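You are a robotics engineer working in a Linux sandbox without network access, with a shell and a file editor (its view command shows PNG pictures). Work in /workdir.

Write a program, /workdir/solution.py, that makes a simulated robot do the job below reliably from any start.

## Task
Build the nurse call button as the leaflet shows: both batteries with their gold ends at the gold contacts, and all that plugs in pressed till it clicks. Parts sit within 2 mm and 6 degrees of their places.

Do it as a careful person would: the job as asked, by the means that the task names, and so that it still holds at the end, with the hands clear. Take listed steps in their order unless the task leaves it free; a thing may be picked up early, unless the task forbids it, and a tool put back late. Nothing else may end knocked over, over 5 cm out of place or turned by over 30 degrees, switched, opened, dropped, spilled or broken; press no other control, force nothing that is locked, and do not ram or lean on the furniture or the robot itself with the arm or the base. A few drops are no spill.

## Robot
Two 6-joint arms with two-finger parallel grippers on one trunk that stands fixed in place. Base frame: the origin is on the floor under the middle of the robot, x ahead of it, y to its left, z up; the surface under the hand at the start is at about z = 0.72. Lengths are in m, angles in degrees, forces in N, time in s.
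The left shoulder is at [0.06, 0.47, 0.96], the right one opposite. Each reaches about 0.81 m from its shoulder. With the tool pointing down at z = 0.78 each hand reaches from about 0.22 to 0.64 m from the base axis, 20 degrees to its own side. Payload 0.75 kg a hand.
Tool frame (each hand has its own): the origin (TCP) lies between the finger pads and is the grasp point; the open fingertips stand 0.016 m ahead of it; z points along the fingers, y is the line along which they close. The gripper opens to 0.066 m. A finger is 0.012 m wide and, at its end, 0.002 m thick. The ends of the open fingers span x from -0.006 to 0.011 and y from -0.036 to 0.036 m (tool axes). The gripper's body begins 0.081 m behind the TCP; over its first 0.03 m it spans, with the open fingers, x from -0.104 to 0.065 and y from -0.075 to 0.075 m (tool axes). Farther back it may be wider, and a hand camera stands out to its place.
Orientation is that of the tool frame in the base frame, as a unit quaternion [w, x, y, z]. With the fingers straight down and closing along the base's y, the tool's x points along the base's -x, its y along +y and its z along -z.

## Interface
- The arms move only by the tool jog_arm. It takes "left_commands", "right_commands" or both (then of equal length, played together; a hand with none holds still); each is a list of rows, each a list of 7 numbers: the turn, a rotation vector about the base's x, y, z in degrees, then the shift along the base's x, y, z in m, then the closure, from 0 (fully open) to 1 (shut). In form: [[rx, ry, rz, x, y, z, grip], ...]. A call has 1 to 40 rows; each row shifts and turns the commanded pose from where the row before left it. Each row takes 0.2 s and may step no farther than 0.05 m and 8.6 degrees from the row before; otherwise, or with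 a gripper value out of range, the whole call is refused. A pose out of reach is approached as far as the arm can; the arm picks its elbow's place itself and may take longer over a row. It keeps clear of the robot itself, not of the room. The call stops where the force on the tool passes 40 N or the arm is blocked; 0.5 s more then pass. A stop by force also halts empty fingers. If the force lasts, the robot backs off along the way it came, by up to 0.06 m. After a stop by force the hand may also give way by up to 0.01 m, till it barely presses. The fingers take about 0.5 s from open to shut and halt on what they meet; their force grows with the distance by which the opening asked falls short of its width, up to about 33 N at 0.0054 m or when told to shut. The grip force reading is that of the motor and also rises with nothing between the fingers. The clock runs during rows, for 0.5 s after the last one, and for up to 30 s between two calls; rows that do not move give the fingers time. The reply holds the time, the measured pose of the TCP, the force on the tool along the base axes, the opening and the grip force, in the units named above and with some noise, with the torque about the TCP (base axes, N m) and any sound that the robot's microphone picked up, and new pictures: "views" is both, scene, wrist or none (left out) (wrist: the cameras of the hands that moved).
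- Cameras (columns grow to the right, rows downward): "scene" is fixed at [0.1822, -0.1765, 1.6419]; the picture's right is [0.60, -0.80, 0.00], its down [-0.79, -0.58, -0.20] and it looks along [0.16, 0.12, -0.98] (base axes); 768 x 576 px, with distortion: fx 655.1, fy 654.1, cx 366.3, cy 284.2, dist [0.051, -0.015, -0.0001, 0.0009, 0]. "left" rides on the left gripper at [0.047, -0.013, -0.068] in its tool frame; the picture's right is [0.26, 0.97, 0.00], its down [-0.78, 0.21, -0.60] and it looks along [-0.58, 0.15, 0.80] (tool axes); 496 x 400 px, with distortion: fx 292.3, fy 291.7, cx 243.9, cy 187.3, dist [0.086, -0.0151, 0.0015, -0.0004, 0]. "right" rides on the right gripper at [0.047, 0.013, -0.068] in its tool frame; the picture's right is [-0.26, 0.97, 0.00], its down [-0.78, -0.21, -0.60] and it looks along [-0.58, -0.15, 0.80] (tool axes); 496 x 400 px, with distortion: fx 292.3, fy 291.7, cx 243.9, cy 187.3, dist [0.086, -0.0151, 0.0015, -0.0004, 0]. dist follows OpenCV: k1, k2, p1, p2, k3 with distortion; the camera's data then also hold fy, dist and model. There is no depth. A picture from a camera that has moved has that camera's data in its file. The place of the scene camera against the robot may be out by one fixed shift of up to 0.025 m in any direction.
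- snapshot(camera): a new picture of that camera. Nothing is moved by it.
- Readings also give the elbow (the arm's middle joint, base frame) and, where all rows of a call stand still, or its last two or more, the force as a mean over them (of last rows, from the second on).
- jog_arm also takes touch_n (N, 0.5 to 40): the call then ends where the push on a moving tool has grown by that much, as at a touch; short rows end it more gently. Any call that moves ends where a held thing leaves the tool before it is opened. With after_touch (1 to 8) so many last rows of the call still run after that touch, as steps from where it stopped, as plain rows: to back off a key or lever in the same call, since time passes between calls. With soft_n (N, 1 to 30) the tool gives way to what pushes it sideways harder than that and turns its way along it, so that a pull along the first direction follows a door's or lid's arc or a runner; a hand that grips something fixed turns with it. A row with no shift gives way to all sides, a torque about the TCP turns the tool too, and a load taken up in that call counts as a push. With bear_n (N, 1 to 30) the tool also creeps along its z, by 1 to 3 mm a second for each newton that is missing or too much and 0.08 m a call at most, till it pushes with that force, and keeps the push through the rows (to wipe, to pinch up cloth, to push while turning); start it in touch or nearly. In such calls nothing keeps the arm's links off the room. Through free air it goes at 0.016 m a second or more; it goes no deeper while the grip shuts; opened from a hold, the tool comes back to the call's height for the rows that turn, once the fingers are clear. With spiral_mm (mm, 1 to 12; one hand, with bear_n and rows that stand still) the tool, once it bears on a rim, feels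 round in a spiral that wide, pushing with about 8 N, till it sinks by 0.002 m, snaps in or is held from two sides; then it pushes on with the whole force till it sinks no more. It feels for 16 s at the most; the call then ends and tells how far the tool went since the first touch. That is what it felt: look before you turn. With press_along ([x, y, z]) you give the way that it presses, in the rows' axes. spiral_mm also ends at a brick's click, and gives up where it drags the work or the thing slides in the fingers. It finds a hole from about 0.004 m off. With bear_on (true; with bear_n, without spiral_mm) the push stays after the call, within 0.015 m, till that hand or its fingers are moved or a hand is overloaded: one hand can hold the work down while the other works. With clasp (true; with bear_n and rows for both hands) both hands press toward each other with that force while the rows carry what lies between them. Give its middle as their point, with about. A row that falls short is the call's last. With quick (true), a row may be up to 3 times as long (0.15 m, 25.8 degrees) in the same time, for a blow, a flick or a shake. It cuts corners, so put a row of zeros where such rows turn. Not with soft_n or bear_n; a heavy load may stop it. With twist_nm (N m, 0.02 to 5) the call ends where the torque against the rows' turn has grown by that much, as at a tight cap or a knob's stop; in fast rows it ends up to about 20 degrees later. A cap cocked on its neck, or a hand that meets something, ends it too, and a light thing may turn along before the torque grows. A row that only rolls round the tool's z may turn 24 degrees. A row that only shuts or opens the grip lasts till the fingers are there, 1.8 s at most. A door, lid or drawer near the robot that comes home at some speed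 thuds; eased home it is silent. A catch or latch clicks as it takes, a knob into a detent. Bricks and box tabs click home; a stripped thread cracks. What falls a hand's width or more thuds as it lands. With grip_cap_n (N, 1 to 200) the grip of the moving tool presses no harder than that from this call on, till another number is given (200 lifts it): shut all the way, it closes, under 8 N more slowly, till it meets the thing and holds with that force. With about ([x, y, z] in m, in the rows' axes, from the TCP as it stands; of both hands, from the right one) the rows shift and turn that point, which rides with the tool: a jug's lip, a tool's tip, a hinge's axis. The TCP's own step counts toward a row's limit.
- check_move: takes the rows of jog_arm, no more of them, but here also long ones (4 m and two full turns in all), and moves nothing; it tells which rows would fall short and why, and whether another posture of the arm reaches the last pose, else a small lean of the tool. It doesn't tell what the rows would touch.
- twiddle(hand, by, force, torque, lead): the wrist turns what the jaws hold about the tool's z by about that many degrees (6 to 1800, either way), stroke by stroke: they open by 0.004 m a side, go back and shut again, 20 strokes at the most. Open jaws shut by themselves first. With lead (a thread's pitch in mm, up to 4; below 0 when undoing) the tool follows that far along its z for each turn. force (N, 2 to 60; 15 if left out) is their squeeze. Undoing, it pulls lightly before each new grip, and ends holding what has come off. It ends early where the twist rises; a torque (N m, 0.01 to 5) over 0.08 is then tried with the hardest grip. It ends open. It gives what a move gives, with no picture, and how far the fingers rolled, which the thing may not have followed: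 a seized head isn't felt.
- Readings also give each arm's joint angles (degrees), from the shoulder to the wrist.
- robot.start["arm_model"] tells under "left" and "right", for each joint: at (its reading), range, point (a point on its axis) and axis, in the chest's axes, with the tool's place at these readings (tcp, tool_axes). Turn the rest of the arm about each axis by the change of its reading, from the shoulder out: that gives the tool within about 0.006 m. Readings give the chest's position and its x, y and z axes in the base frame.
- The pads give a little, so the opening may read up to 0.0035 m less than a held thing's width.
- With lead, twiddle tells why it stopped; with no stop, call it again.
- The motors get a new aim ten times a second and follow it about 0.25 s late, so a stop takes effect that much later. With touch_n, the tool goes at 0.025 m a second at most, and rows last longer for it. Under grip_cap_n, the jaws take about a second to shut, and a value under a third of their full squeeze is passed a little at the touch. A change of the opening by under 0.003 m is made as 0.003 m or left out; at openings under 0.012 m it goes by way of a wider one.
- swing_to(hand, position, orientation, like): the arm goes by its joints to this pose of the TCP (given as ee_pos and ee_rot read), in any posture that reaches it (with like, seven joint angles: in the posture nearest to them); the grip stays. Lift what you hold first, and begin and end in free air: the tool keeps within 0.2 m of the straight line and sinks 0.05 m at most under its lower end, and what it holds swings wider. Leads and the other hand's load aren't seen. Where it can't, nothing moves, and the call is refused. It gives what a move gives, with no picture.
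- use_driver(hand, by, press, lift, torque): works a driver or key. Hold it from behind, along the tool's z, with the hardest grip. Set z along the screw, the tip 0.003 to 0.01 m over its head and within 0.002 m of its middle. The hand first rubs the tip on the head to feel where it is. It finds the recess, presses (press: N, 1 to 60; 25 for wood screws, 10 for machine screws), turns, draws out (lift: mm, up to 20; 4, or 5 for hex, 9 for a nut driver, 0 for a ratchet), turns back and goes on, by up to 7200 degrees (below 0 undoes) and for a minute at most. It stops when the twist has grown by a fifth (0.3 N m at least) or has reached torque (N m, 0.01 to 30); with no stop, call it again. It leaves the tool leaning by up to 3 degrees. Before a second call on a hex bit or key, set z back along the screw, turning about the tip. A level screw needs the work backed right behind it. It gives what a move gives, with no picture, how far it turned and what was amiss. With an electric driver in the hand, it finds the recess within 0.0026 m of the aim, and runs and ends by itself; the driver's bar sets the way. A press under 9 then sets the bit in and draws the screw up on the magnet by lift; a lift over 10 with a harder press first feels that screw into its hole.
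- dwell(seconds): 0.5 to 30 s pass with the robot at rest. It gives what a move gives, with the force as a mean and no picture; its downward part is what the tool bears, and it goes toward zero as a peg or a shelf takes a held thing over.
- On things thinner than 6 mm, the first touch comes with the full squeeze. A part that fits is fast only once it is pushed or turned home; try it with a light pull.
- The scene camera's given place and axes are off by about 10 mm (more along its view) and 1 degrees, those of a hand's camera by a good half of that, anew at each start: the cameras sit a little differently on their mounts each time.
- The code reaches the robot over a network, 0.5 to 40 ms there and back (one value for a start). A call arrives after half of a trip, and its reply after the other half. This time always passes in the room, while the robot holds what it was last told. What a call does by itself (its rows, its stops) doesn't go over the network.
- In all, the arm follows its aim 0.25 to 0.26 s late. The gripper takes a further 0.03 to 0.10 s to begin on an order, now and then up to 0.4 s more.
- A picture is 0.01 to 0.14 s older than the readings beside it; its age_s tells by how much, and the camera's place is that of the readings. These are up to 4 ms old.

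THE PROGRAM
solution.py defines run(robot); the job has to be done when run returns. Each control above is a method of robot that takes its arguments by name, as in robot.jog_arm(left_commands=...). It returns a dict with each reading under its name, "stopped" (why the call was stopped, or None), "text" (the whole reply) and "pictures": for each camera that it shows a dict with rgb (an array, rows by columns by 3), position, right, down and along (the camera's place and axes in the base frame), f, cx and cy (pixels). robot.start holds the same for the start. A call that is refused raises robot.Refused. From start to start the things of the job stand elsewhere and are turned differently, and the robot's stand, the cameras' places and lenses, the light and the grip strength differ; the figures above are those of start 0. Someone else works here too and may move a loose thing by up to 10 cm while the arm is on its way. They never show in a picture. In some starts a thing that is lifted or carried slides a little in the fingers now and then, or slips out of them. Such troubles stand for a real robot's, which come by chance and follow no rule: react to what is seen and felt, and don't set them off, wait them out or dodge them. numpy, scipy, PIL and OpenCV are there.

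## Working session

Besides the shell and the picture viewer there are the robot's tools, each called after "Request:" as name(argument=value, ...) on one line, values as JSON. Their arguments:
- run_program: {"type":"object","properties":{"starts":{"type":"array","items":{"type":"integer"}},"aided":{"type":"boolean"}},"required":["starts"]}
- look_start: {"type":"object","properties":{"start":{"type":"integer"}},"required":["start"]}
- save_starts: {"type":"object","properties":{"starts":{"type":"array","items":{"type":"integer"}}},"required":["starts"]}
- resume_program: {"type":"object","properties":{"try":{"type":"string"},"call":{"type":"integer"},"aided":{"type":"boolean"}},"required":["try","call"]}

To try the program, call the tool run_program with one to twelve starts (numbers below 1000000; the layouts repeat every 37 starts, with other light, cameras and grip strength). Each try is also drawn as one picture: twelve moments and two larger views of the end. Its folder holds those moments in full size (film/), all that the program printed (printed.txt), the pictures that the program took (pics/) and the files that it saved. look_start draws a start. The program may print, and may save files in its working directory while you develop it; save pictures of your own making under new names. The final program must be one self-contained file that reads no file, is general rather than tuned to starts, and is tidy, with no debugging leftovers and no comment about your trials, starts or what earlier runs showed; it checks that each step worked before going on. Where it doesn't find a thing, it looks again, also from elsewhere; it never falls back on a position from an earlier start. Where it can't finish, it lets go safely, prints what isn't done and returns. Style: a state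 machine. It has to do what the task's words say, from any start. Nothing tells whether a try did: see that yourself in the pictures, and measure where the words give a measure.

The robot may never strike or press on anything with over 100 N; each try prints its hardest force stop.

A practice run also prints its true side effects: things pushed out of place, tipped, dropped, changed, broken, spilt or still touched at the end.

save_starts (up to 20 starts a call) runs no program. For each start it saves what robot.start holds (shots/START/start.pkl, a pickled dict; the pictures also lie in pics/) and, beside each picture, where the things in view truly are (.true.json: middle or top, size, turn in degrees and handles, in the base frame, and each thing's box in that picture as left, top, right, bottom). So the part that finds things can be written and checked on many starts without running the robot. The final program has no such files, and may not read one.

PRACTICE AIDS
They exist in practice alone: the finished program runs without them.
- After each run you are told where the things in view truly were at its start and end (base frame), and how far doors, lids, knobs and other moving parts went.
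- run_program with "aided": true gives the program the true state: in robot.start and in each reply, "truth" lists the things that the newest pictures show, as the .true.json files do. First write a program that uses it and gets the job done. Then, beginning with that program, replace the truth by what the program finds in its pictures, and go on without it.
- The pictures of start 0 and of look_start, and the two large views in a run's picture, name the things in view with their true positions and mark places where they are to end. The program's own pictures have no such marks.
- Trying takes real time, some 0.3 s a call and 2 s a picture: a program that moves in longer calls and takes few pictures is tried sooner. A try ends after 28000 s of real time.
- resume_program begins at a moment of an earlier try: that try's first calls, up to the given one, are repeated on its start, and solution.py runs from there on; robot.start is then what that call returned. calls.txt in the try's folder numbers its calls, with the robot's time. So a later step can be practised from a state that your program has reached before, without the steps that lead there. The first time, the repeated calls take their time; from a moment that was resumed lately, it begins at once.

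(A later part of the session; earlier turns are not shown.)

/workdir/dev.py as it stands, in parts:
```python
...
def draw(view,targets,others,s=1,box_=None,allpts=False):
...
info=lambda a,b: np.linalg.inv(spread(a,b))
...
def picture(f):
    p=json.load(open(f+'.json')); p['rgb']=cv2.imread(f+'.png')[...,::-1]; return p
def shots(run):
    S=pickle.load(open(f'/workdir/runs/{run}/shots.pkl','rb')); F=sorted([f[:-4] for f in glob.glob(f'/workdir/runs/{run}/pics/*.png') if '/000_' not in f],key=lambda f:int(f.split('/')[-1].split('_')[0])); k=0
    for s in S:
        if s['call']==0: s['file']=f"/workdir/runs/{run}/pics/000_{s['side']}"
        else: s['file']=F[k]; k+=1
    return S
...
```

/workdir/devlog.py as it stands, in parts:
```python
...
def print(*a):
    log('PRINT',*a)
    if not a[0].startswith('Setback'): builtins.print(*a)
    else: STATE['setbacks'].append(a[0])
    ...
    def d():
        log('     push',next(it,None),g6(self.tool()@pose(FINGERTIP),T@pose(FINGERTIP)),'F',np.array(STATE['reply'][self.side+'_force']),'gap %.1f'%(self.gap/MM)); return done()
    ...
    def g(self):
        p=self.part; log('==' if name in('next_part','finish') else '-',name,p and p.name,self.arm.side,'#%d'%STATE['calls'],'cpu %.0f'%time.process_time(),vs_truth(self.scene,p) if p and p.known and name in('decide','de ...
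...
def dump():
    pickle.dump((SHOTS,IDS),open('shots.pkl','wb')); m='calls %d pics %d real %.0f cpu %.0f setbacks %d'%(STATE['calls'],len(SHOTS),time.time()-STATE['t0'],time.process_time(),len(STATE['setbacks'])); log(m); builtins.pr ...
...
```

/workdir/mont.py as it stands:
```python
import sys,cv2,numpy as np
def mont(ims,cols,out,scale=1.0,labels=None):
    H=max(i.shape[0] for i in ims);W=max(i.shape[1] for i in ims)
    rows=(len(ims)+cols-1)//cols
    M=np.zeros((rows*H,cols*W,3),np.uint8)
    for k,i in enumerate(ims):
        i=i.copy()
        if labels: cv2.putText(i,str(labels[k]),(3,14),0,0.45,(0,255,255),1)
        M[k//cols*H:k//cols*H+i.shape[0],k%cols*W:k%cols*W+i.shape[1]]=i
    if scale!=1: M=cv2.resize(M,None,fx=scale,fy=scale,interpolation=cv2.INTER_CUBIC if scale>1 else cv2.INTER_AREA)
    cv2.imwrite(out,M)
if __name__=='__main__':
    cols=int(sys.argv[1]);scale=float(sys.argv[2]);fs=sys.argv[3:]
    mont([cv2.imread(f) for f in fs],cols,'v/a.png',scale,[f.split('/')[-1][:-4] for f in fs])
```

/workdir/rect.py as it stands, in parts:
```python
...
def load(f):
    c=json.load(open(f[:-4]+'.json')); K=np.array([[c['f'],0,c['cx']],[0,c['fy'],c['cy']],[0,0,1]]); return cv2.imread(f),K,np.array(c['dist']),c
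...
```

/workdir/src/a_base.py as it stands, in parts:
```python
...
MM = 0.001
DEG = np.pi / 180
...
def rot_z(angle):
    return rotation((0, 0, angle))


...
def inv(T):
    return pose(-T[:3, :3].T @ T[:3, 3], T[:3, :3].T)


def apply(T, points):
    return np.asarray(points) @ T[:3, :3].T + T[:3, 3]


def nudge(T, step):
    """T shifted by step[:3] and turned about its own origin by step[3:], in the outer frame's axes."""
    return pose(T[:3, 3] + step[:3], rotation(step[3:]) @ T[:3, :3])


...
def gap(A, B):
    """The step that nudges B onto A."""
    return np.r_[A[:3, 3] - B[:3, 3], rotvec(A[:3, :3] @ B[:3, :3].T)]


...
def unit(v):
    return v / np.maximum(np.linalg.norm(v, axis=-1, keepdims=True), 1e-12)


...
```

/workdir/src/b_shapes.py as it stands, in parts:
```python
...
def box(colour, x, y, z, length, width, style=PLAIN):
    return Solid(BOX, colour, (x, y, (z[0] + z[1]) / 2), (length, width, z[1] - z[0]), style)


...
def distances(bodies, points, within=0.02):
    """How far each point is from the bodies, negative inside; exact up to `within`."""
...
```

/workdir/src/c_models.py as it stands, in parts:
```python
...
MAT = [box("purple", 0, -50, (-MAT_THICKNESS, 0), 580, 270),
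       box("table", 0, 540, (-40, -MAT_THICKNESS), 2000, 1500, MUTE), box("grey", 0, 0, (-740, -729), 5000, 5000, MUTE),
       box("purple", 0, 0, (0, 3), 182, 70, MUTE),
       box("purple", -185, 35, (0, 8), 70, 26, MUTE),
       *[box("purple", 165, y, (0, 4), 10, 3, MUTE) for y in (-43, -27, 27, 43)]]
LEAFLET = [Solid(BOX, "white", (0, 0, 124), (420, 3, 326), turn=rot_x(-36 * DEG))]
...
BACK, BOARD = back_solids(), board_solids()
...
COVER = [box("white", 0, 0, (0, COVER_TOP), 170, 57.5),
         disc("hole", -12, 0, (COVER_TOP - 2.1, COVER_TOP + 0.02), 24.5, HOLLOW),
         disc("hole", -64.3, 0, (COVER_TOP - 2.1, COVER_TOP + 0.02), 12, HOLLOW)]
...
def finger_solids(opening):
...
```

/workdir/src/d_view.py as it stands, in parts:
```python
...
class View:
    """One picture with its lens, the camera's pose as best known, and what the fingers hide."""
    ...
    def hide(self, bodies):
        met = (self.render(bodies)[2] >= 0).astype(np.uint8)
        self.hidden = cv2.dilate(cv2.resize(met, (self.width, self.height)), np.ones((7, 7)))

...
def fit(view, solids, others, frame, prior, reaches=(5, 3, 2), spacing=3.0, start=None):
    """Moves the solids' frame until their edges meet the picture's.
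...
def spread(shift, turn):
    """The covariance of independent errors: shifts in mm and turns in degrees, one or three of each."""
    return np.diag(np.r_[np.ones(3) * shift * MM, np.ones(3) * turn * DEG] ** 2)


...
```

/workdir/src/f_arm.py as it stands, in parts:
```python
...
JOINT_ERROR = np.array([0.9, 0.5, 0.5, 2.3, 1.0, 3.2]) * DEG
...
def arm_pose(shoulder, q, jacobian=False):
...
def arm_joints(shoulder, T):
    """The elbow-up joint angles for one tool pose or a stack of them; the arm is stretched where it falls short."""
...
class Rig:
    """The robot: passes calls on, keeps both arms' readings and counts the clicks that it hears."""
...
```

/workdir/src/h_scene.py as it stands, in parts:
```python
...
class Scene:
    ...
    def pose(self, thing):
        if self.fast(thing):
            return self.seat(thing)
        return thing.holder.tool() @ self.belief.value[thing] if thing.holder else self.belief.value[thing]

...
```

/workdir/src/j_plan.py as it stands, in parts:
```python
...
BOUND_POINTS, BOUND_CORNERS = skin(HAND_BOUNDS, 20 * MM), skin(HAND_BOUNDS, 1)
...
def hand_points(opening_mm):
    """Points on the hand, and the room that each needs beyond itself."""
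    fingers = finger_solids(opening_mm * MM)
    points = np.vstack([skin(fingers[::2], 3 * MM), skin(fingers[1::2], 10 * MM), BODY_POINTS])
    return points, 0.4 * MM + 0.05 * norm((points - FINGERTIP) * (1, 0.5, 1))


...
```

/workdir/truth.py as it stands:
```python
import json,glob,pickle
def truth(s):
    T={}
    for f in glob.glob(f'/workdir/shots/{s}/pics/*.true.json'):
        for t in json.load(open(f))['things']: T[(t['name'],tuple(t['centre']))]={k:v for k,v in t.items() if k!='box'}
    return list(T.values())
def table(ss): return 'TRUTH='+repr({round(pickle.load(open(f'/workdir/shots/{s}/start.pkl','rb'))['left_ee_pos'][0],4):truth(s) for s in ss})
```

View /workdir/v/a.png

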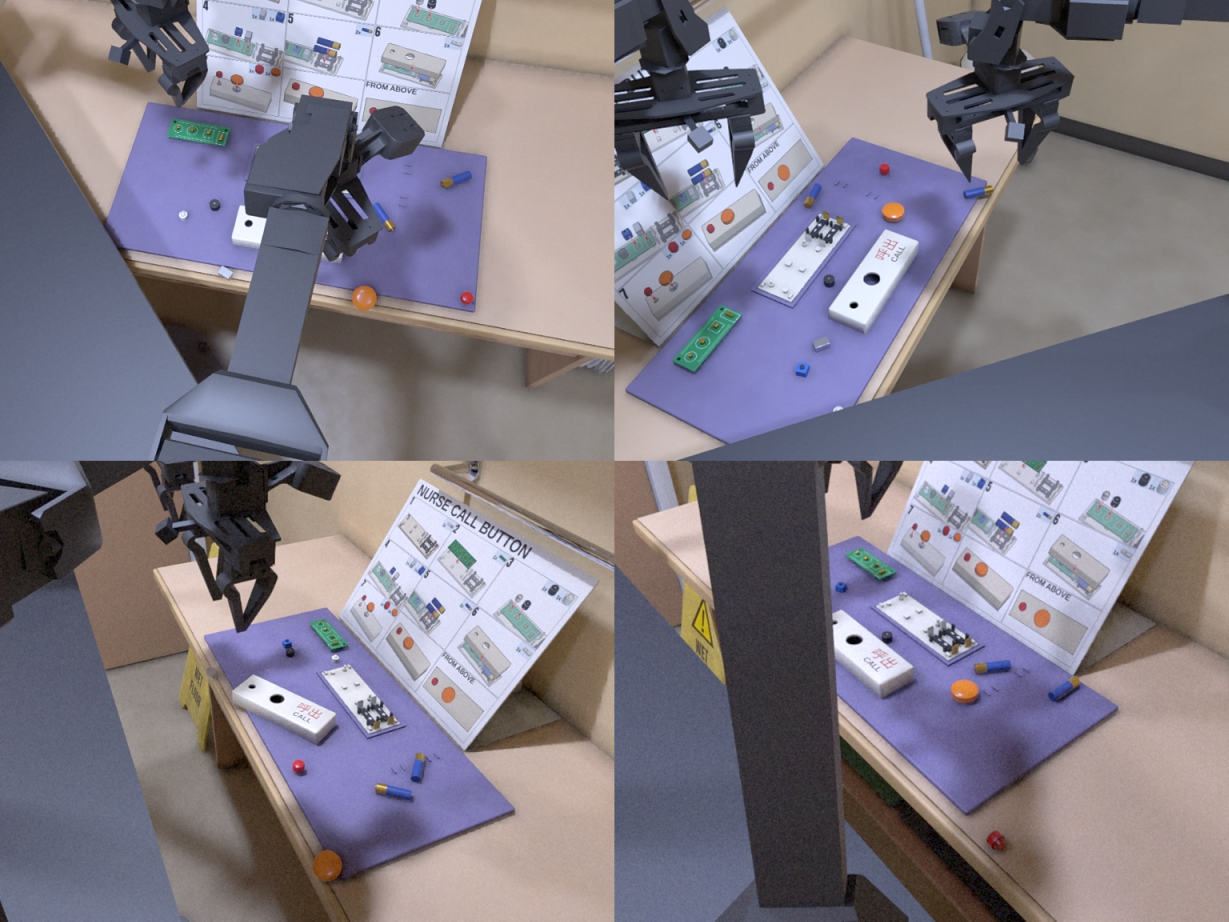

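```bash
cd /workdir && cat > t3.py <<'E'
from dev import *
for run in ('013_start33',):
    S,I=pickle.load(open(f'runs/{run}/shots.pkl','rb')); pts=hand_points(66)[0]
    for n,s in enumerate(S):
        if 1 in s['poses']:
            U=s['poses'][0]; L=[(LEAFLET,s['poses'][1])]; P=apply(s['tool'],pts); d=distances(L,P,.2); lf=s['truth'].get('leaflet')
            print(n,s['call'],s['side'][0],apply(inv(U),s['tool'][:3,3])/MM,'d %.0f'%(d.min()/MM),pts[d.argmin()]/MM,'bounds %.0f'%(distances(L,apply(s['tool'],BOUND_POINTS),.2).min()/MM),lf and lf[0]['centre'])
E
python3 t3.py | cut -c1-150
```

```text
2 5 l [-233.44  -36.76  212.36] d 186 [-103.  -25.  -86.] bounds 155 [0.645, -0.135, 0.853]
3 7 l [-127.96 -103.85  141.59] d 176 [-103.  -25.  -86.] bounds 157 [0.645, -0.135, 0.853]
4 9 l [-57.92  -5.58  88.15] d 100 [ -1.5  -34.57  16.  ] bounds 76 [0.645, -0.135, 0.853]
5 12 r [221.16 -49.16 224.98] d 200 [ -1.5  -32.92  16.  ] bounds 174 [0.645, -0.135, 0.853]
6 14 r [126.76 -99.36 163.09] d 178 [-103.   25.  -86.] bounds 168 [0.645, -0.135, 0.853]
7 16 r [ 43.85   5.22 110.18] d 72 [-103.   25.  -86.] bounds 53 [0.645, -0.135, 0.853]
8 18 r [-172.1    17.98  108.9 ] d 91 [-1.5  34.57 16.  ] bounds 89 [0.645, -0.135, 0.853]
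9 21 l [-244.29   37.8    72.21] d 59 [ 8.45 34.57 16.  ] bounds 58 [0.645, -0.135, 0.853]
10 24 r [-121.47   32.52   84.28] d 74 [  8.45 -34.57  16.  ] bounds 72 [0.645, -0.135, 0.853]
11 26 r [-84.35 -71.12  65.51] d 145 [  8.45 -34.57  16.  ] bounds 143 [0.645, -0.135, 0.853]
12 28 r [-113.84    2.1    62.34] d 94 [  8.45 -34.57  16.  ] bounds 92 [0.645, -0.135, 0.853]
13 31 l [-240.57   99.47   59.72] d 19 [  8.45 -32.92  16.  ] bounds 17 [0.645, -0.135, 0.853]
14 33 l [-246.35  115.18   53.05] d 28 [ 8.45 32.92 16.  ] bounds 19 [0.645, -0.135, 0.853]
15 35 l [-230.28  107.9    59.4 ] d 19 [  8.45 -32.92  16.  ] bounds 11 [0.645, -0.135, 0.853]
16 37 l [-229.4   109.39   60.84] d 18 [  8.45 -32.92  16.  ] bounds 10 [0.645, -0.135, 0.853]
17 39 l [-184.24   77.15   64.  ] d 17 [ -1.5  -34.57  16.  ] bounds 15 [0.645, -0.141, 0.853]
18 41 l [-158.84  -29.72   77.3 ] d 109 [ -1.5  -34.57  16.  ] bounds 107 [0.645, -0.141, 0.853]
19 43 l [-122.19   -1.02  106.59] d 103 [  8.45 -34.57  16.  ] bounds 102 [0.645, -0.141, 0.853]
20 45 l [-107.07   21.23  110.95] d 88 [ -1.5  -34.57  16.  ] bounds 80 [0.645, -0.141, 0.853]
21 47 l [-67.46 -21.55 114.42] d 128 [ -1.5  -34.57  16.  ] bounds 120 [0.645, -0.141, 0.853]
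22 49 l [ -92.82 -112.86  114.96] d 200 [ -1.5  -32.92  16.  ] bounds 174 [0.645, -0.141, 0.853]
23 51 l [-68.63  -7.92 111.89] d 112 [ -1.5  -34.57  16.  ] bounds 110 [0.645, -0.141, 0.853]
24 53 l [-21.56 -29.96 108.53] d 134 [ -1.5  -34.57  16.  ] bounds 129 [0.645, -0.141, 0.853]
25 56 r [ -4.17  34.17 114.12] d 86 [  8.45 -34.57  16.  ] bounds 84 [0.645, -0.141, 0.853]
26 58 r [-151.03   14.46  119.93] d 105 [ 8.45 34.57 16.  ] bounds 103 [0.645, -0.141, 0.853]
27 60 r [-111.34   -8.92  125.55] d 132 [ 8.45 34.57 16.  ] bounds 130 [0.645, -0.141, 0.853]
28 62 r [-156.88  -18.99   59.95] d 97 [ 8.45 34.57 16.  ] bounds 95 [0.645, -0.141, 0.853]
29 64 r [171.62 -21.65  79.04] d 106 [ -1.5  -34.57  16.  ] bounds 104 [0.645, -0.141, 0.853]
30 66 r [222.73 -54.2   80.65] d 136 [ -1.5  -34.57  16.  ] bounds 126 [0.645, -0.141, 0.853]
31 68 r [ 29.02 -92.63 147.3 ] d 197 [ 22. -75. -75.] bounds 190 [0.645, -0.141, 0.853]
32 70 r [134.67 -22.72  69.58] d 99 [ -1.5  -34.57  16.  ] bounds 97 [0.645, -0.141, 0.853]
33 72 r [ -58.96 -196.02   68.09] d 200 [ -1.5  -32.92  16.  ] bounds 200 [0.645, -0.141, 0.853]
34 74 r [ -43.44 -205.3    70.88] d 200 [ -1.5  -32.92  16.  ] bounds 200 [0.645, -0.141, 0.853]
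35 76 r [ -53.47 -173.88   66.95] d 200 [ -1.5  -32.92  16.  ] bounds 200 [0.645, -0.141, 0.853]
```

```bash
cd /workdir && for s in 1 29 33 15 26; do echo == $s; grep -E "EXAM|TROUBLE" runs/013_start$s/log.txt | cut -c1-130 | sed 's/EXAM //; s/TROUBLE/!/'; grep -E "^ +[0-9]+ leaflet" runs/013_start$s/log.txt | cut -c1-40; done
```

```text
== 1
  74 circuit board U[-186.4   35.3   12.4] tilt 1 yaw -0 | err [-1.4  0.3  0.4] tilt 0 yaw 0
  78 buzzer U[-19.4 -61.2   6.5] tilt 1 yaw 90 | err [ 0.6 -0.2  0.5] tilt 0 yaw -10
 108 lamp U[-202.2  -55.9    7.1] tilt 0 yaw 90 | err [-1.2  0.1  0.1] tilt 0 yaw -70
 139 ! it is not clear how the radio lies
 157 ! it is not clear how the radio lies
 160 ! the radio is not where it was
 160 radio U[ -26.  -193.6    3.3] tilt 9 yaw -151 | err [-1.  -1.6  1.3] tilt 39 yaw -180
 168 ! the switch is not where it was
 210 ! the switch is nowhere to be seen
 222 switch U[-167.7  -92.2    7.1] tilt 0 yaw 165 | err [-0.7 -0.2  0.1] tilt 0 yaw -106
 242 battery U[ 244.5 -167.3    4.6] tilt 1 yaw -43 | err [-1.5  1.7 -2.4] tilt 9 yaw -43
 247 battery U[196.8 -19.1   7.1] tilt 1 yaw 151 | err [ 0.8 -0.1  0.1] tilt 27 yaw 152
 254 cover U[  -0.2 -119.9   12.7] tilt 1 yaw 0 | err [-0.2  0.1 -0.3] tilt 0 yaw 0
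 273 lens U[  45.8 -179.9    6.1] tilt 3 yaw 89 | err [-0.2 -1.9 -1.9] tilt 0 yaw 155
 277 key U[160.7 -92.2   8.6] tilt 1 yaw 90 | err [ 0.7 -0.2  0.6] tilt 0 yaw -131
  40 leaflet [  0. 187.   0.] [{'name': 
== 29
  74 circuit board U[-183.2   36.4   12.5] tilt 0 yaw 0 | err [1.8 1.4 0.5] tilt 0 yaw 0
  78 buzzer U[-122.4  -17.7    3.8] tilt 1 yaw 89 | err [ 0.6  1.3 -2.2] tilt 0 yaw 33
  84 lamp U[-265.4 -155.     3. ] tilt 2 yaw 89 | err [-0.4  1.  -4. ] tilt 0 yaw -147
  91 ! the radio is not where it was
 107 radio U[  -9.5 -196.6    0.9] tilt 15 yaw 157 | err [3.5 1.4 3.9] tilt 180 yaw 156
 125 switch U[-173.7  -19.3    5.9] tilt 1 yaw -177 | err [ 6.3  0.7 -1.1] tilt 0 yaw 3
 137 battery U[249.5  12.3  10.1] tilt 2 yaw -59 | err [ 0.5 -0.7  3.1] tilt 9 yaw -59
 141 battery U[ 234.5 -135.7   11.8] tilt 1 yaw -107 | err [1.5 1.3 4.8] tilt 9 yaw -107
 148 cover U[ -47.9 -122.5   12.6] tilt 1 yaw -6 | err [-0.9 -0.5 -0.4] tilt 0 yaw -6
 155 lens U[222.  -69.5  11.8] tilt 2 yaw 89 | err [ 1.  -0.5  3.8] tilt 0 yaw 36
 159 key U[ 169.1 -159.8   11.7] tilt 1 yaw 89 | err [0.1 0.2 3.7] tilt 0 yaw -87
  45 leaflet [  2. 187.   0.] [{'name': 
== 33
  72 circuit board U[-185.9   34.6   12.4] tilt 1 yaw 0 | err [-0.9 -0.4  0.4] tilt 0 yaw 0
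  76 buzzer U[-74.1 -58.1   6.7] tilt 1 yaw 90 | err [-0.1 -0.1  0.7] tilt 0 yaw 144
  81 lamp U[-112.2   17.8    6.4] tilt 2 yaw 90 | err [-0.2 -0.2 -0.6] tilt 0 yaw -50
 102 ! it is not clear how the radio lies
 104 ! the radio is not where it was
 110 ! the radio is not where it was
 110 radio UNKNOWN
 116 ! the switch is not where it was
 162 ! the switch is nowhere to be seen
 179 switch U[-142.9  -29.3    7.1] tilt 1 yaw 76 | err [-0.9 -0.3  0.1] tilt 0 yaw 77
 186 battery U[186.9  -5.4   7.3] tilt 1 yaw 89 | err [-0.1 -1.4  0.3] tilt 0 yaw 89
 190 battery U[243.1 -41.    7.6] tilt 1 yaw -71 | err [0.1 1.  0.6] tilt 0 yaw -71
 196 cover U[  -0.3 -119.7   14. ] tilt 1 yaw 0 | err [-0.3  0.3  1. ] tilt 0 yaw 0
 203 lens U[138.5 -25.1   7.9] tilt 1 yaw 90 | err [ 0.5 -0.1 -0.1] tilt 0 yaw -116
 222 key U[ -44.2 -196.4    3.2] tilt 25 yaw 2 | err [-1.2 -0.4 -0.8] tilt 30 yaw 11
  41 leaflet [  0. 187.   0.] [{'name': 
== 15
  79 circuit board U[-185.8   35.4   12.3] tilt 0 yaw -1 | err [-0.8  0.4  0.3] tilt 0 yaw 0
  83 buzzer U[-146.1  -68.6    6.1] tilt 0 yaw 90 | err [-0.1  0.4  0.1] tilt 0 yaw 67
 104 lamp U[-250.5 -193.2   -1.9] tilt 3 yaw 88 | err [-0.5  0.8  0.1] tilt 0 yaw -40
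 111 ! the radio is not where it was
 117 ! the radio is not where it was
 137 radio U[ -78.1 -136.6    6.3] tilt 1 yaw 100 | err [-0.1 -0.6  0.3] tilt 0 yaw 100
 143 ! the switch is not where it was
 177 ! the switch is nowhere to be seen
 192 switch U[-166.8   -5.9    6.7] tilt 2 yaw 129 | err [ 0.2  1.1 -0.3] tilt 0 yaw 129
 221 battery U[133.4  37.8   2.9] tilt 1 yaw 134 | err [ 1.4 -2.2 -4.1] tilt 9 yaw 134
 226 battery U[220.2 -32.3   5.1] tilt 1 yaw -178 | err [ 1.2  1.7 -1.9] tilt 9 yaw -178
 230 cover U[ 145.6 -101.5   12.4] tilt 0 yaw 173 | err [ 0.6  0.5 -0.6] tilt 0 yaw 172
 236 lens U[ -86.4 -202.5    0.4] tilt 0 yaw 89 | err [ 3.6  2.5 -0.6] tilt 121 yaw 21
 256 key U[ 279.5 -175.8    6.4] tilt 2 yaw 91 | err [-0.5  0.2 -1.6] tilt 0 yaw -149
  46 leaflet [  2. 187.   0.] [{'name': 
== 26
  75 ! it is not clear how the circuit board lies
  93 ! it is not clear how the circuit board lies
 112 circuit board U[-182.9   41.9    4.2] tilt 0 yaw 0 | err [ 2.1  6.9 -7.8] tilt 0 yaw 0
 115 ! the buzzer is not where it was
 129 buzzer U[-27.5 -53.3   4.9] tilt 2 yaw 89 | err [ 4.5  1.7 -1.1] tilt 0 yaw 173
 162 ! it is not clear how the lamp lies
 166 ! the lamp is not where it was
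 170 ! the lamp is not where it was
 170 lamp UNKNOWN
 191 radio U[-117.6 -166.5    0.7] tilt 1 yaw -148 | err [ 0.4  0.5 -5.3] tilt 0 yaw -149
 196 switch U[-154.3  -93.2    3.7] tilt 1 yaw 173 | err [-4.3 -4.2 -3.3] tilt 0 yaw 173
 209 battery U[232.1  11.2  11.2] tilt 2 yaw 104 | err [ 0.1 -4.8  4.2] tilt 9 yaw 104
 220 battery U[147.2  27.    9.3] tilt 1 yaw -155 | err [ 2.2 -0.   1.3] tilt 4 yaw -154
 223 cover U[  97.8 -124.2   15.2] tilt 1 yaw 165 | err [-0.2 -1.2  2.2] tilt 0 yaw 165
 240 lens U[235.8  95.5  -0.3] tilt 94 yaw -178 | err [ 0.8 -3.5 -0.3] tilt 90 yaw 2
 260 key U[ 234.5 -198.     7.2] tilt 29 yaw 0 | err [ 0.5 -3.   3.2] tilt 31 yaw 39
  47 leaflet [-12. 187.   0.] [{'name': 
```

```bash
cd /workdir && for s in 26 29; do echo == $s; grep -E " v[0-9]+ |fingers" runs/013_start$s/log.txt | cut -c1-110 | head -42; done
```

```text
== 26
   0    fingers left True
   2    fingers right True
   9    fingers left True
   9    v2 work board ok 71/87 s2.7 [ 13.5  18.9 -18.4] [0.9 2.1 1.3]
  14    fingers left True
  14    v3 work board ok 69/76 s5.4 [-4.7 -8.7  3.1] [-0.7 -1.4 -0.4]
  20    v4 work board ok 26/27 s3.7 [6.1 0.6 2. ] [-0.2 -0.2  0.7]
  20    v4 back ok 62/89 s2.7 [ 1.7 -0.6 -2.2] [ 0.3  0.2 -0.3]
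  34    fingers right True
  34    v5 work board ok 94/95 s4.8 [  4.6  -5.3 -14. ] [-3.5  0.5 -4.6]
  34    v5 back ok 41/41 s2.9 [-0.1  2.1  2.5] [ 0.3 -0.4  0.5]
  39    fingers right True
  39    v6 work board ok 71/81 s4.4 [ 5.7  1.8 -3.1] [ 0.2  0.1 -0.2]
  39    v6 back ok 133/139 s0.8 [-0.5  0.  -0.5] [-0.1  0.   0.1]
  47    v7 work board BAD 21/24 s6.3 [ 6.1 -1.9  2.4] [-0.5 -0.9  1.3]
  47    v7 back ok 281/311 s7.8 [  5.6 -11.6  -3.9] [-0.7 -0.5  0.4]
  60    v8 work board BAD 38/40 s7.8 [ -4.  -10.4   0.9] [-0.8  0.3 -0.9]
  68    v9 work board ok 70/77 s6.9 [  4.    6.8 -12. ] [ 2.3 -0.9  0.8]
  68    v9 back ok 152/206 s4.0 [ 2.7 -2.4 -0.9] [0.3 0.  0.2]
  75    v10 work board BAD 14/42 s2.3 [2.6 0.4 0.9] [ 0.1 -0.4 -0.2]
  78    v11 work board BAD 16/37 s2.6 [ 2.5  0.7 -0.4] [ 0.1 -0.4 -0.4]
  87    v12 work board ok 60/66 s2.5 [ 1.1  1.9 -2.9] [ 0.5 -0.2  0.4]
  87    v12 back ok 153/207 s3.2 [ 1.8 -0.6 -1.2] [ 0.1 -0.1  0.3]
  93    v13 work board BAD 34/42 s6.3 [ 3.6 -5.  -0.1] [-1.  -0.7 -0.9]
  96    v14 work board BAD 16/37 s2.9 [ 2.6  0.8 -0.5] [ 0.1 -0.5 -0.4]
 106    v15 work board ok 61/66 s1.7 [ 0.4  1.3 -1.9] [ 0.3 -0.1  0.2]
 106    v15 back ok 161/208 s2.7 [ 1.4 -0.8 -1.1] [ 0.1 -0.2  0.2]
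 112    v16 work board BAD 19/42 s3.6 [-0.6 -3.7 -0.9] [-0.8  0.1 -0.1]
 112    v16 circuit board ok 182/186 s4.3 [5.8 5.2 1.8] [-7.3  2.9 -1.6]
 115    v17 work board ok 11/11 s0.6 [ 0.   0.3 -0.1] [ 0.1 -0.  -0.1]
 123    v18 work board ok 31/33 s2.5 [ 2.3 -1.   2. ] [-0.4 -0.4  0.3]
 123    v18 back ok 102/116 s4.1 [-1.1  2.  -1.9] [0.4 0.3 0. ]
 129    v19 work board ok 14/14 s0.9 [ 0.   0.3 -0.1] [ 0.2 -0.  -0.2]
 129    v19 back ok 111/164 s4.2 [-0.2 -3.5  0.2] [-0.3 -0.1 -0.6]
 129    v19 buzzer ok 38/41 s0.7 [ 0.1  0.  -0.4] [ 0.  -0.3  0. ]
 136    v20 work board ok 19/19 s4.2 [ 4.1 -0.4  0.7] [-0.  -0.5 -0.4]
 136    v20 back BAD 16/33 s2.4 [-1.   1.9 -1.7] [0.2 0.2 0.1]
 146    v21 work board ok 13/15 s3.9 [ 2.  -2.1  1.2] [-0.5 -0.6 -0.7]
 162    v22 work board ok 55/55 s6.2 [ 5.5 -3.9 -4.5] [-1.4  0.7  0. ]
 162    v22 back ok 87/88 s4.4 [-0.2  3.2  0.2] [-0.3 -0.4  0.2]
 166    v23 work board ok 20/20 s0.8 [ 0.6 -0.2  0.1] [ 0.  -0.  -0.2]
 166    v23 back ok 21/21 s1.2 [-0.2 -0.6 -0.3] [-0.3  0.   0.1]
== 29
   0    fingers left True
   2    fingers right True
   9    fingers left True
   9    v2 work board ok 81/85 s3.3 [ 16.4   7.6 -12.9] [-0.9  2.1  3.3]
  15    fingers left True
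  15    v3 work board ok 69/77 s7.3 [ 3.4 -2.6 -5.8] [-0.6 -1.7 -0.5]
  15    v3 back BAD 8/9 s3.2 [-3.2 -0.3 -0.8] [ 0.  -0.1  0.1]
  21    v4 work board ok 26/28 s2.7 [-5.2 -1.7 -1.5] [-0.   0.3 -0. ]
  21    v4 back ok 101/126 s4.8 [-4.2 -7.1  2.2] [-0.3 -0.1 -0. ]
  35    fingers right True
  35    v5 work board ok 82/85 s2.1 [  0.7  -6.9 -18.2] [-1.5 -0.   0.3]
  35    v5 back ok 177/187 s1.8 [-1.6  1.1  1. ] [ 0.1 -0.4  0.2]
  39    fingers right True
  39    v6 work board ok 69/69 s1.4 [ 1.1 -0.1 -1.1] [ 0.1 -0.1 -0.1]
  39    v6 back ok 152/165 s0.9 [-0.1  0.4 -0.2] [-0.1 -0.   0.2]
  45    v7 work board ok 23/25 s1.9 [ 0.  -0.9 -0.5] [-0.3 -0.1  0.5]
  45    v7 back ok 279/309 s2.2 [ 1.6 -2.  -2.1] [-0.1 -0.1 -0.1]
  59    v8 work board ok 41/42 s6.0 [-4.5 -6.7 -1. ] [-0.4 -0.4 -0.6]
  67    v9 work board BAD 38/52 s6.6 [12.4 -0.9 -4.7] [ 1.  -1.5  0.7]
  67    v9 back ok 97/104 s6.3 [12.2  1.1 -4.8] [ 1.  -1.1  0.8]
  74    v10 work board ok 44/49 s1.7 [ 1.  -1.5  0. ] [-0.4 -0.2  0.1]
  74    v10 circuit board ok 269/291 s0.8 [ 0.1 -1.1  1.7] [-1.3  0.2  0.1]
  78    v11 work board ok 15/20 s1.7 [ 1.2 -1.2  1. ] [-0.4 -0.   0.2]
  78    v11 back ok 42/43 s3.2 [-2.3 -1.4  1. ] [-0.2 -0.  -0.6]
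  78    v11 buzzer ok 33/35 s0.2 [ 0.  -0.   0.1] [ 0. -0. -0.]
  84    v12 work board ok 48/48 s3.2 [-1.  -2.5  0.1] [-0.1 -0.1 -0.8]
  84    v12 lamp ok 36/36 s0.4 [ 0.  -0.  -0.3] [-0.2  0.  -0. ]
  91    v13 work board ok 21/21 s1.8 [ 0.1 -0.2  1.7] [ 0.2 -0.1 -0. ]
  91    v13 back ok 103/103 s2.0 [ 0.9 -0.3  0.5] [ 0.1 -0.1 -0.2]
  95    v14 work board ok 16/17 s1.2 [-0.6 -0.4 -0. ] [ 0.  -0.  -0.3]
  95    v14 back ok 16/16 s3.0 [-1.1  0.4 -1.6] [0.1 0.2 0.1]
 101    v15 work board ok 97/103 s5.4 [ 5.1 -1.5  5. ] [-0.3 -1.   0.1]
 101    v15 back ok 26/32 s2.5 [-0.6  1.6 -0.5] [-0.  -0.   0.2]
 107    v16 work board ok 35/35 s0.9 [-0.8 -0.5 -0.1] [-0.   0.1 -0.2]
 107    v16 radio ok 61/69 s4.7 [0.5 1.1 0.4] [12.9 -5.8  0.6]
 111    v17 work board BAD 7/8 s2.3 [ 2.3 -0.5  1.7] [-0.2 -0.4  0.1]
 111    v17 back ok 68/72 s3.3 [2.7 0.9 1.4] [ 0.  -0.7 -0. ]
 118    v18 work board ok 23/42 s3.0 [ 1.2 -0.4  0.5] [-0.6  0.   0.6]
 118    v18 back ok 10/14 s0.6 [ 0.2  0.3 -0.1] [ 0. -0.  0.]
 125    v19 work board ok 11/11 s1.6 [ 0.6 -0.8  0.4] [-0.4 -0.2 -0.1]
 125    v19 back ok 14/14 s2.4 [-0.5  2.  -1.5] [0.2 0.2 0.1]
 125    v19 switch ok 58/65 s0.6 [ 0.2 -0.   0.3] [-0.  -0.3  0.8]
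```

```bash
cd /workdir && cat > cal4.py <<'E'
from dev import *
import copy
from truth import truth
def placed(solids,T):
    out=[]
    for s in solids: c=copy.copy(s); c.frame=T@s.frame; out.append(c)
    return out
def shots2(run):
    S,I=pickle.load(open(f'/workdir/runs/{run}/shots.pkl','rb'))
    F=sorted([f[:-4] for f in glob.glob(f'/workdir/runs/{run}/pics/*.png') if '/000_' not in f and 'scene' not in f],key=lambda f:int(f.split('/')[-1].split('_')[0])); k=0
    for s in S:
        if s['call']==0: s['file']=f"/workdir/runs/{run}/pics/000_{s['side']}"
        else: s['file']=F[k]; k+=1
    return S,I
if __name__=='__main__':
  D={}
  for run in sys.argv[1:]:
    S,I=shots2(run); T={t['name']:t for t in truth(int(run.split('start')[1]))}; b=T['call unit back']; U=pose((*b['centre'][:2],.729),rot_z(b['yaw']*DEG))
    loc=lambda t,z: inv(U)@pose((*t['centre'][:2],z),rot_z(t['yaw']*DEG))
    solids=MAT+BACK+placed(BOARD,loc(T['circuit board'],.737))+placed(COVER,loc(T['call unit cover'],.729)); L=[]
    for n,s in enumerate(S):
        if 0 not in s['poses']: continue
        v=View(picture(s['file'])); v.camera=s['camera']; fing=[(finger_solids(s['gap']),s['tool'])]; v.hide(fing); best=None; rng=np.random.default_rng(0); F0=s['poses'][0]
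        for k in range(8):
            f=fit(v,solids,fing,F0,info(30,5),(14,8,5,3,2,2),start=nudge(F0,rng.normal(0,1,6)*(.004,.004,.004,.01,.01,.01)*(k>0)))
            if best is None or f.found*f.support>best.found*best.support: best=f
            if best.support>.85: break
        L.append(dict(n=n,side=s['side'],joints=s['joints'],camera=v.camera,read=v.read,frame=best.frame,info=best.information,support=best.support,found=best.found,U=U,tool=s['tool']))
    print(run,' '.join('%d/%.0f'%(l['found'],100*l['support']) for l in L),flush=True); D[run]=L
  old=pickle.load(open('cal4.pkl','rb')) if os.path.exists('cal4.pkl') else {}; pickle.dump({**old,**D},open('cal4.pkl','wb'))
E
python3 cal4.py 012_start7 013_start1 013_start29 013_start33 013_start15 013_start26
```

```text
012_start7 259/90 413/90 373/96 102/97 259/96 418/89 294/90 465/84 312/91 245/75 14/100 189/80 13/100 140/80 341/80 393/82 487/88 394/94 490/89 250/88 78/91 54/96 187/89 22/92 299/99 145/97 350/78 149/89 40/100
013_start1 248/93 362/90 505/85 126/97 201/99 378/86 353/89 521/82 368/94 205/90 35/100 557/87 85/96 122/80 51/86 307/84 79/84 351/79 50/93 49/88 29/85 75/100 303/75 278/98 617/91 166/87 609/87 366/79 147/78 52/76 25/93 26/93 80/85 263/95 531/90 106/96 356/81 141/99 46/100
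013_start29 318/90 477/96 328/89 253/91 278/95 399/88 296/92 491/83 311/91 371/88 53/98 244/99 178/82 327/76 171/97 264/85 275/94 282/79 47/100 62/100 469/96 54/100 36/100
013_start33 247/95 360/89 335/93 263/93 331/97 366/85 427/95 525/84 359/95 178/94 339/87 175/81 121/68 133/83 135/85 243/79 178/82 277/80 401/89 422/93 311/95 349/88 588/93 443/80 378/78 496/83 229/91 341/91 143/96 406/92 485/93 142/91 385/72 55/93
013_start15 260/99 356/95 342/96 374/94 478/95 439/84 313/96 500/88 295/90 200/88 57/100 25/96 130/88 310/90 198/89 42/82 34/100 188/74 249/99 377/95 299/94 318/92 304/92 355/94 311/94 483/89 384/96 231/95 396/88 439/93 321/87 81/98 352/97 17/100 184/65 149/61 36/61
013_start26 281/90 306/83 378/93 176/98 405/96 418/90 305/96 568/87 322/94 285/86 545/86 324/95 296/92 527/83 316/95 253/93 349/85 232/90 59/100 13/87 223/78 72/88 75/93 83/91 20/95 151/77 83/60 47/100 37/97 197/79 162/81 402/96 19/95 23/100 27/93 20/83 55/81 155/67
```

```bash
cd /workdir && cat > cal5.py <<'E'
from dev import *
from scipy.optimize import least_squares
D=pickle.load(open('cal4.pkl','rb'))
class R: pass
def feats(q):
    up,fo=np.sin(q[1]+.196),np.sin(q[1]+q[2]); T=arm_pose(np.zeros(3),q); J=arm_pose(np.zeros(3),q,True)
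    return J[2]   # lever of a downward load at the TCP
MODELS={'base':{}, 'shoulder':{'sh':np.r_[[3*MM]*3,[.5*DEG]*3]}, 'grav':{'g':np.array([.01,3,3,10,10,.01])*DEG}, 'gain':{'k':np.ones(6)*.02},'sin':{'s':np.ones(12)*.5*DEG},'len':{'l':np.ones(3)*2*MM},'cam':{'f':np.array([.01])}}
def solve(run,side,extra):
    L=[l for l in D[run] if l['side']==side and l['support']>.74 and l['found']>140]
    r=R(); r.start=pickle.load(open('shots/%s/start.pkl'%run.split('start')[1],'rb')); arm=[a for a in Rig(r).arms if a.side==side][0]; M0=arm.belief.value[arm.mount]
    sig={'e':JOINT_ERROR*1.5,'m':np.r_[[5*MM]*3,[.6*DEG]*3],**extra}; keys=list(sig); S=np.concatenate([sig[k] for k in keys]); cuts=np.cumsum([len(sig[k]) for k in keys])[:-1]
    W=[]
    for l in L:
        c=pose(l['camera'][:3,3]+l['camera'][:3,2]*.15); lev=np.eye(6); lev[:3,3:]=np.cross(np.eye(3),l['frame'][:3,3]-c[:3,3]).T*-1
        l['lev']=np.linalg.inv(lev); W.append(np.linalg.cholesky(np.linalg.inv(np.linalg.inv(l['info']+np.eye(6)*1e-3)+lev@spread(.5,.2)@lev.T)).T)
    def res(x,raw=False):
        p=dict(zip(keys,np.split(x*S,cuts))); out=[]
        for l,w in zip(L,W):
            q=l['joints']; e=p['e'].copy()
            if 'g' in p: e=e+p['g']*feats(q)
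            if 'k' in p: e=e+p['k']*q
            if 's' in p: e=e+p['s'][:6]*np.sin(q)+p['s'][6:]*np.cos(q)
            T=arm_pose(arm.shoulder,q+e)
            if 'sh' in p: T=nudge(pose(arm.shoulder),p['sh'])@pose(-arm.shoulder)@T
            if 'l' in p: T=pose(p['l'][0]*unit(T[:3,3]-arm.shoulder))@T
            C=T@nudge(M0,p['m']); F=l['camera']@inv(C)@l['U']; g=gap(F,l['frame'])
            c=pose(l['camera'][:3,3]+l['camera'][:3,2]*.15)
            out.append(gap(F@inv(l['frame'])@c,c) if raw else w@g)
        return np.array(out) if raw else np.r_[np.concatenate(out),x]
    s=least_squares(res,np.zeros(len(S)),loss='soft_l1',f_scale=2); return L,res(s.x,True),2*s.cost,dict(zip(keys,np.split(s.x*S,cuts)))
if __name__=='__main__':
  for run in D:
    for side in ('left','right'):
        o=[]
        for name,extra in MODELS.items():
            if name=='cam': continue
            L,r,c,p=solve(run,side,extra); o.append('%s %.0f(%.1f)'%(name,c,np.sqrt((r[:,:3]**2).sum(1).mean())/MM))
            if name=='base': b='e %s m %s %s'%(np.round(p['e']/DEG,1),np.round(p['m'][:3]/MM,1),np.round(p['m'][3:]/DEG,1))
        print(run[4:],side[0],len(L),' '.join(o),'\n      ',b,flush=True)
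E
python3 cal5.py
```

```text
start7 l 15 base 218(2.5) shoulder 100(1.4) grav 210(2.5) gain 153(2.0) sin 144(1.8) len 183(2.4) 
       e [-0.5 -0.8  1.9 -0.1 -3.4 -0.5] m [-4.2  8.4 11.4] [-0.1 -0.3 -0.1]
start7 r 6 base 40(1.7) shoulder 37(1.6) grav 38(1.7) gain 37(1.7) sin 37(1.7) len 40(1.7) 
       e [ 1.4 -0.1 -0.  -3.7 -0.3  0.1] m [ 2.5  0.4 -4.2] [ 0.4 -0.1  0. ]
start1 l 5 base 15(1.2) shoulder 13(1.2) grav 9(0.9) gain 9(1.0) sin 10(1.0) len 14(1.1) 
       e [-0.1  0.1 -0.3  0.3  0.6 -1.8] m [-3.3  3.3  4.7] [-0.4 -0.1 -0.1]
start1 r 18 base 109(1.5) shoulder 101(1.3) grav 94(1.3) gain 88(1.4) sin 87(1.4) len 109(1.5) 
       e [ 0.6  0.2 -0.  -1.7 -0.3  0.9] m [ 3.2  6.7 -1.6] [-0.3  0.2 -0. ]
start29 l 14 base 186(1.7) shoulder 175(1.2) grav 182(1.7) gain 180(1.7) sin 178(1.7) len 181(1.6) 
       e [ 0.6  0.4 -0.8 -1.   1.7  3.2] m [-0.7  1.9  1.9] [-0.3  0.5  0. ]
start29 r 4 base 17(1.6) shoulder 15(1.6) grav 17(1.5) gain 16(1.6) sin 16(1.6) len 17(1.6) 
       e [-0.2 -0.5 -0.2  0.5  0.7  2.5] m [-2.   1.7 -7.6] [0.  0.4 0. ]
start33 l 13 base 104(1.1) shoulder 95(1.1) grav 98(1.0) gain 100(1.1) sin 100(1.1) len 103(1.1) 
       e [ 0.  -0.2  0.1 -0.   0.2  0.1] m [ 6.9 -2.8 -9.7] [ 0.3 -0.5  0. ]
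start33 r 16 base 176(1.9) shoulder 127(1.2) grav 167(1.9) gain 160(1.7) sin 157(1.6) len 155(1.6) 
       e [-1.7 -0.7  1.3  4.9 -1.4  0.6] m [-2.1  3.3  1.4] [ 0.8 -0.3 -0. ]
start15 l 21 base 143(2.0) shoulder 111(1.4) grav 134(1.9) gain 123(1.8) sin 120(1.8) len 128(1.7) 
       e [ 0.  -0.   0.2  0.5  0.1 -1.4] m [10.   2.9  1.4] [ 0.2 -0.2 -0.1]
start15 r 6 base 35(1.6) shoulder 24(1.1) grav 32(1.8) gain 26(1.4) sin 27(1.4) len 29(1.3) 
       e [ 0.4  0.1  0.1 -0.1 -1.3  0.6] m [-4.2 -3.3  7.3] [-0.2  0.5  0. ]
start26 l 16 base 77(1.5) shoulder 68(1.6) grav 76(1.5) gain 73(1.5) sin 72(1.5) len 77(1.4) 
       e [ 1.  -0.3  0.6 -2.9 -0.4  3. ] m [-1.7  7.7 -3.3] [ 0.1 -0.8 -0. ]
start26 r 7 base 81(2.4) shoulder 72(2.3) grav 76(2.3) gain 70(2.3) sin 70(2.3) len 81(2.4) 
       e [-0.8 -0.4  0.5  1.3  0.1 -1.5] m [-3.2 -2.5 13.2] [ 0.2  0.4 -0. ]
```

```bash
cd /workdir && cat > t3.py <<'E'
from cal5 import *
from cal4 import shots2
for run in D:
    S,I=shots2(run)
    for side in ('left','right'):
        L,r,c,p=solve(run,side,MODELS['shoulder'])
        R_=R(); R_.start=pickle.load(open('shots/%s/start.pkl'%run.split('start')[1],'rb')); arm=[a for a in Rig(R_).arms if a.side==side][0]; M0=arm.belief.value[arm.mount]
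        ss=[s for s in S if s['side']==side]; m=lambda s: gap(inv(s['tool'])@s['camera'],M0); f=lambda g:'%s%s'%(np.round(g[:3]/MM,1),np.round(g[3:]/DEG,1))
        print(run[4:],side[0],len(L),'sh',f(p['sh']),'m',f(p['m']),'e',np.round(p['e']/DEG,1),'\n      filter m first',f(m(ss[0])),'last',f(m(ss[-1])),'e',np.round((arm_joints(arm.shoulder,ss[-1]['tool'])-ss[-1]['joints'])/DEG,1))
E
python3 t3.py
```

```text
start7 l 15 sh [-9.2  0.1  1.9][ 0.2  0.3 -0. ] m [-4.   7.6 14.9][-0.3 -0.2 -0.1] e [-0.  -0.2  0.1  0.1 -2.9 -0.4] 
      filter m first [-5.   7.4 14.8][-0.3 -0.  -0.3] last [-4.9  7.7 14.8][-0.2 -0.1 -0.3] e [-0.7  0.3 -0.   0.2 -2.9 -0.2]
start7 r 6 sh [-1.8  1.4  0.5][-0.3  0.3  0.1] m [ 2.3  0.4 -3.4][ 0.4 -0.1  0. ] e [ 1.1 -0.5 -0.  -3.7 -0.3 -0. ] 
      filter m first [ 2.1 -0.2 -5.7][ 0.2 -0.1 -0.1] last [ 2.2 -0.1 -5.6][ 0.3 -0.2 -0. ] e [ 0.8  0.4  0.  -3.7 -0.5  0.1]
start1 l 5 sh [ 0.  -1.4  0.3][ 0.   0.2 -0. ] m [-2.9  3.6  3.8][-0.4 -0.1 -0.1] e [-0.  -0.  -0.2  0.4  0.5 -1.7] 
      filter m first [-3.4  3.1  4.2][-0.4 -0.1 -0.5] last [-3.3  3.   4.2][-0.4 -0.1 -0.5] e [-0.  -0.2 -0.1  0.8  0.3 -1.6]
start1 r 18 sh [-1.4  1.5  1.7][-0.2  0.2  0.1] m [ 3.   6.8 -0.8][-0.2  0.2 -0. ] e [ 0.4  0.1 -0.1 -1.6 -0.3  0.7] 
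      filter m first [ 2.4  6.7 -0.9][-0.2  0.2  0.1] last [ 2.4  6.8 -1. ][-0.2  0.3  0.1] e [ 0.7 -0.1 -0.3 -1.7 -0.1  0.6]
start29 l 14 sh [ 2.6  0.6 -1.4][0.3 0.2 0. ] m [-0.7  1.9  1.6][-0.2  0.5  0. ] e [ 0.3 -0.2 -0.5 -1.1  1.7  3.2] 
      filter m first [-1.2  1.4  0.9][-0.2  0.5 -0.4] last [-1.   1.1  1. ][-0.4  0.2 -0.5] e [ 0.2 -1.   0.6 -0.3  1.4  2.6]
start29 r 4 sh [-0.1 -2.1  1.7][ 0.   0.2 -0. ] m [-1.7  2.8 -6.4][0.  0.3 0. ] e [-0.1 -0.5 -0.3  0.5  0.6  2.6] 
      filter m first [ 1.5  2.5 -8.9][ 0.1 -0.4  0.2] last [ 1.3  2.6 -8.9][ 0.2 -0.2  0.2] e [ 0.1 -0.6 -0.1  1.2  0.1  1.3]
start33 l 13 sh [1.  0.1 2.3][0.1 0.6 0. ] m [ 6.9 -2.3 -9.2][ 0.3 -0.5  0. ] e [ 0.  -0.5  0.   0.1  0.2  0.1] 
      filter m first [ 6.2 -2.4 -9.8][ 0.3 -0.4 -0.2] last [  6.4  -2.1 -10. ][ 0.4 -0.5 -0.2] e [ 0.4 -0.6  0.   0.4  0.5  0.6]
start33 r 16 sh [-2.7 -3.2  1.2][ 0.   0.  -0.2] m [-1.7  3.3  2.7][ 0.7 -0.3 -0. ] e [-1.3 -0.2  0.3  4.8 -1.3  0.6] 
      filter m first [-1.5  2.5  2.9][ 0.4 -0.4  0.3] last [-1.6  2.9  3.1][ 0.6 -0.4  0.4] e [-1.4 -0.8  0.2  4.3 -1.   0.2]
start15 l 21 sh [ 3.2 -1.6  2.4][ 0.2  0.2 -0. ] m [9.7 3.7 0.7][ 0.3 -0.  -0.1] e [-0.  -0.3  0.7  0.4 -0.  -1.3] 
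      filter m first [9.  3.2 1.1][ 0.2  0.1 -0.5] last [9.2 3.5 1.1][ 0.4 -0.1 -0.4] e [ 0.2 -0.1  0.6  0.4 -0.2 -1.1]
start15 r 6 sh [-2.1 -1.5 -1.2][-0.1 -0.3  0. ] m [-4.4 -2.7  8.5][-0.2  0.5  0. ] e [ 0.4  0.2 -0.2 -0.  -1.2  0.7] 
      filter m first [-3.9 -3.1 11.5][0.  0.1 0.1] last [-3.9 -3.1 11.5][-0.   0.1  0.1] e [ 0.5  0.4 -0.4 -0.1 -1.1  0.4]
start26 l 16 sh [-0.4  1.6 -3.4][0.1 0.2 0.1] m [-1.9  7.3 -3.9][ 0.1 -0.9 -0. ] e [ 0.8 -0.7  0.3 -2.9 -0.1  2.8] 
      filter m first [-7.4  2.   9.8][-0.1 -0.5 -1.9] last [-6.3  1.8 10. ][-0.5 -1.3 -2. ] e [ 1.1 -2.   2.2 -2.8  0.8  3.2]
start26 r 7 sh [ 1.  -1.7 -0.2][-0.2 -0.5 -0. ] m [-4.6 -1.8 12.9][ 0.3  0.6 -0. ] e [-0.4 -0.3  0.7  1.5 -0.1 -1.3] 
      filter m first [-4.4 -2.6 13.1][0.1 0.1 0.4] last [-4.6 -2.7 13. ][0.1 0.2 0.4] e [-0.2 -0.7  0.7  1.9 -0.1 -2.4]
```

```bash
cd /workdir && rm -f v/a.png; cat > t3.py <<'E'
from cal4 import *
S,I=shots2('013_start26'); ims=[]
for n in (0,2,3):
    s=S[n]; v=View(picture(s['file'])); v.camera=s['camera']; backdrop=[([box("table", 0, 0, (300, 310), 3000, 3000)], v.camera)]
    ims.append(draw(v,[(finger_solids(s['gap']),s['tool'])],backdrop,1.2))
S,I=shots2('013_start29')
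for n in (2,3,4):
    s=S[n]; v=View(picture(s['file'])); v.camera=s['camera']; fing=[(finger_solids(s['gap']),s['tool'])]; v.hide(fing)
    ims.append(draw(v,[(MAT,s['poses'][0]),(BACK,s['poses'][2])],fing,1.2))
mont(ims,3,'v/a.png')
E
python3 t3.py
```

```text
(no output)
```

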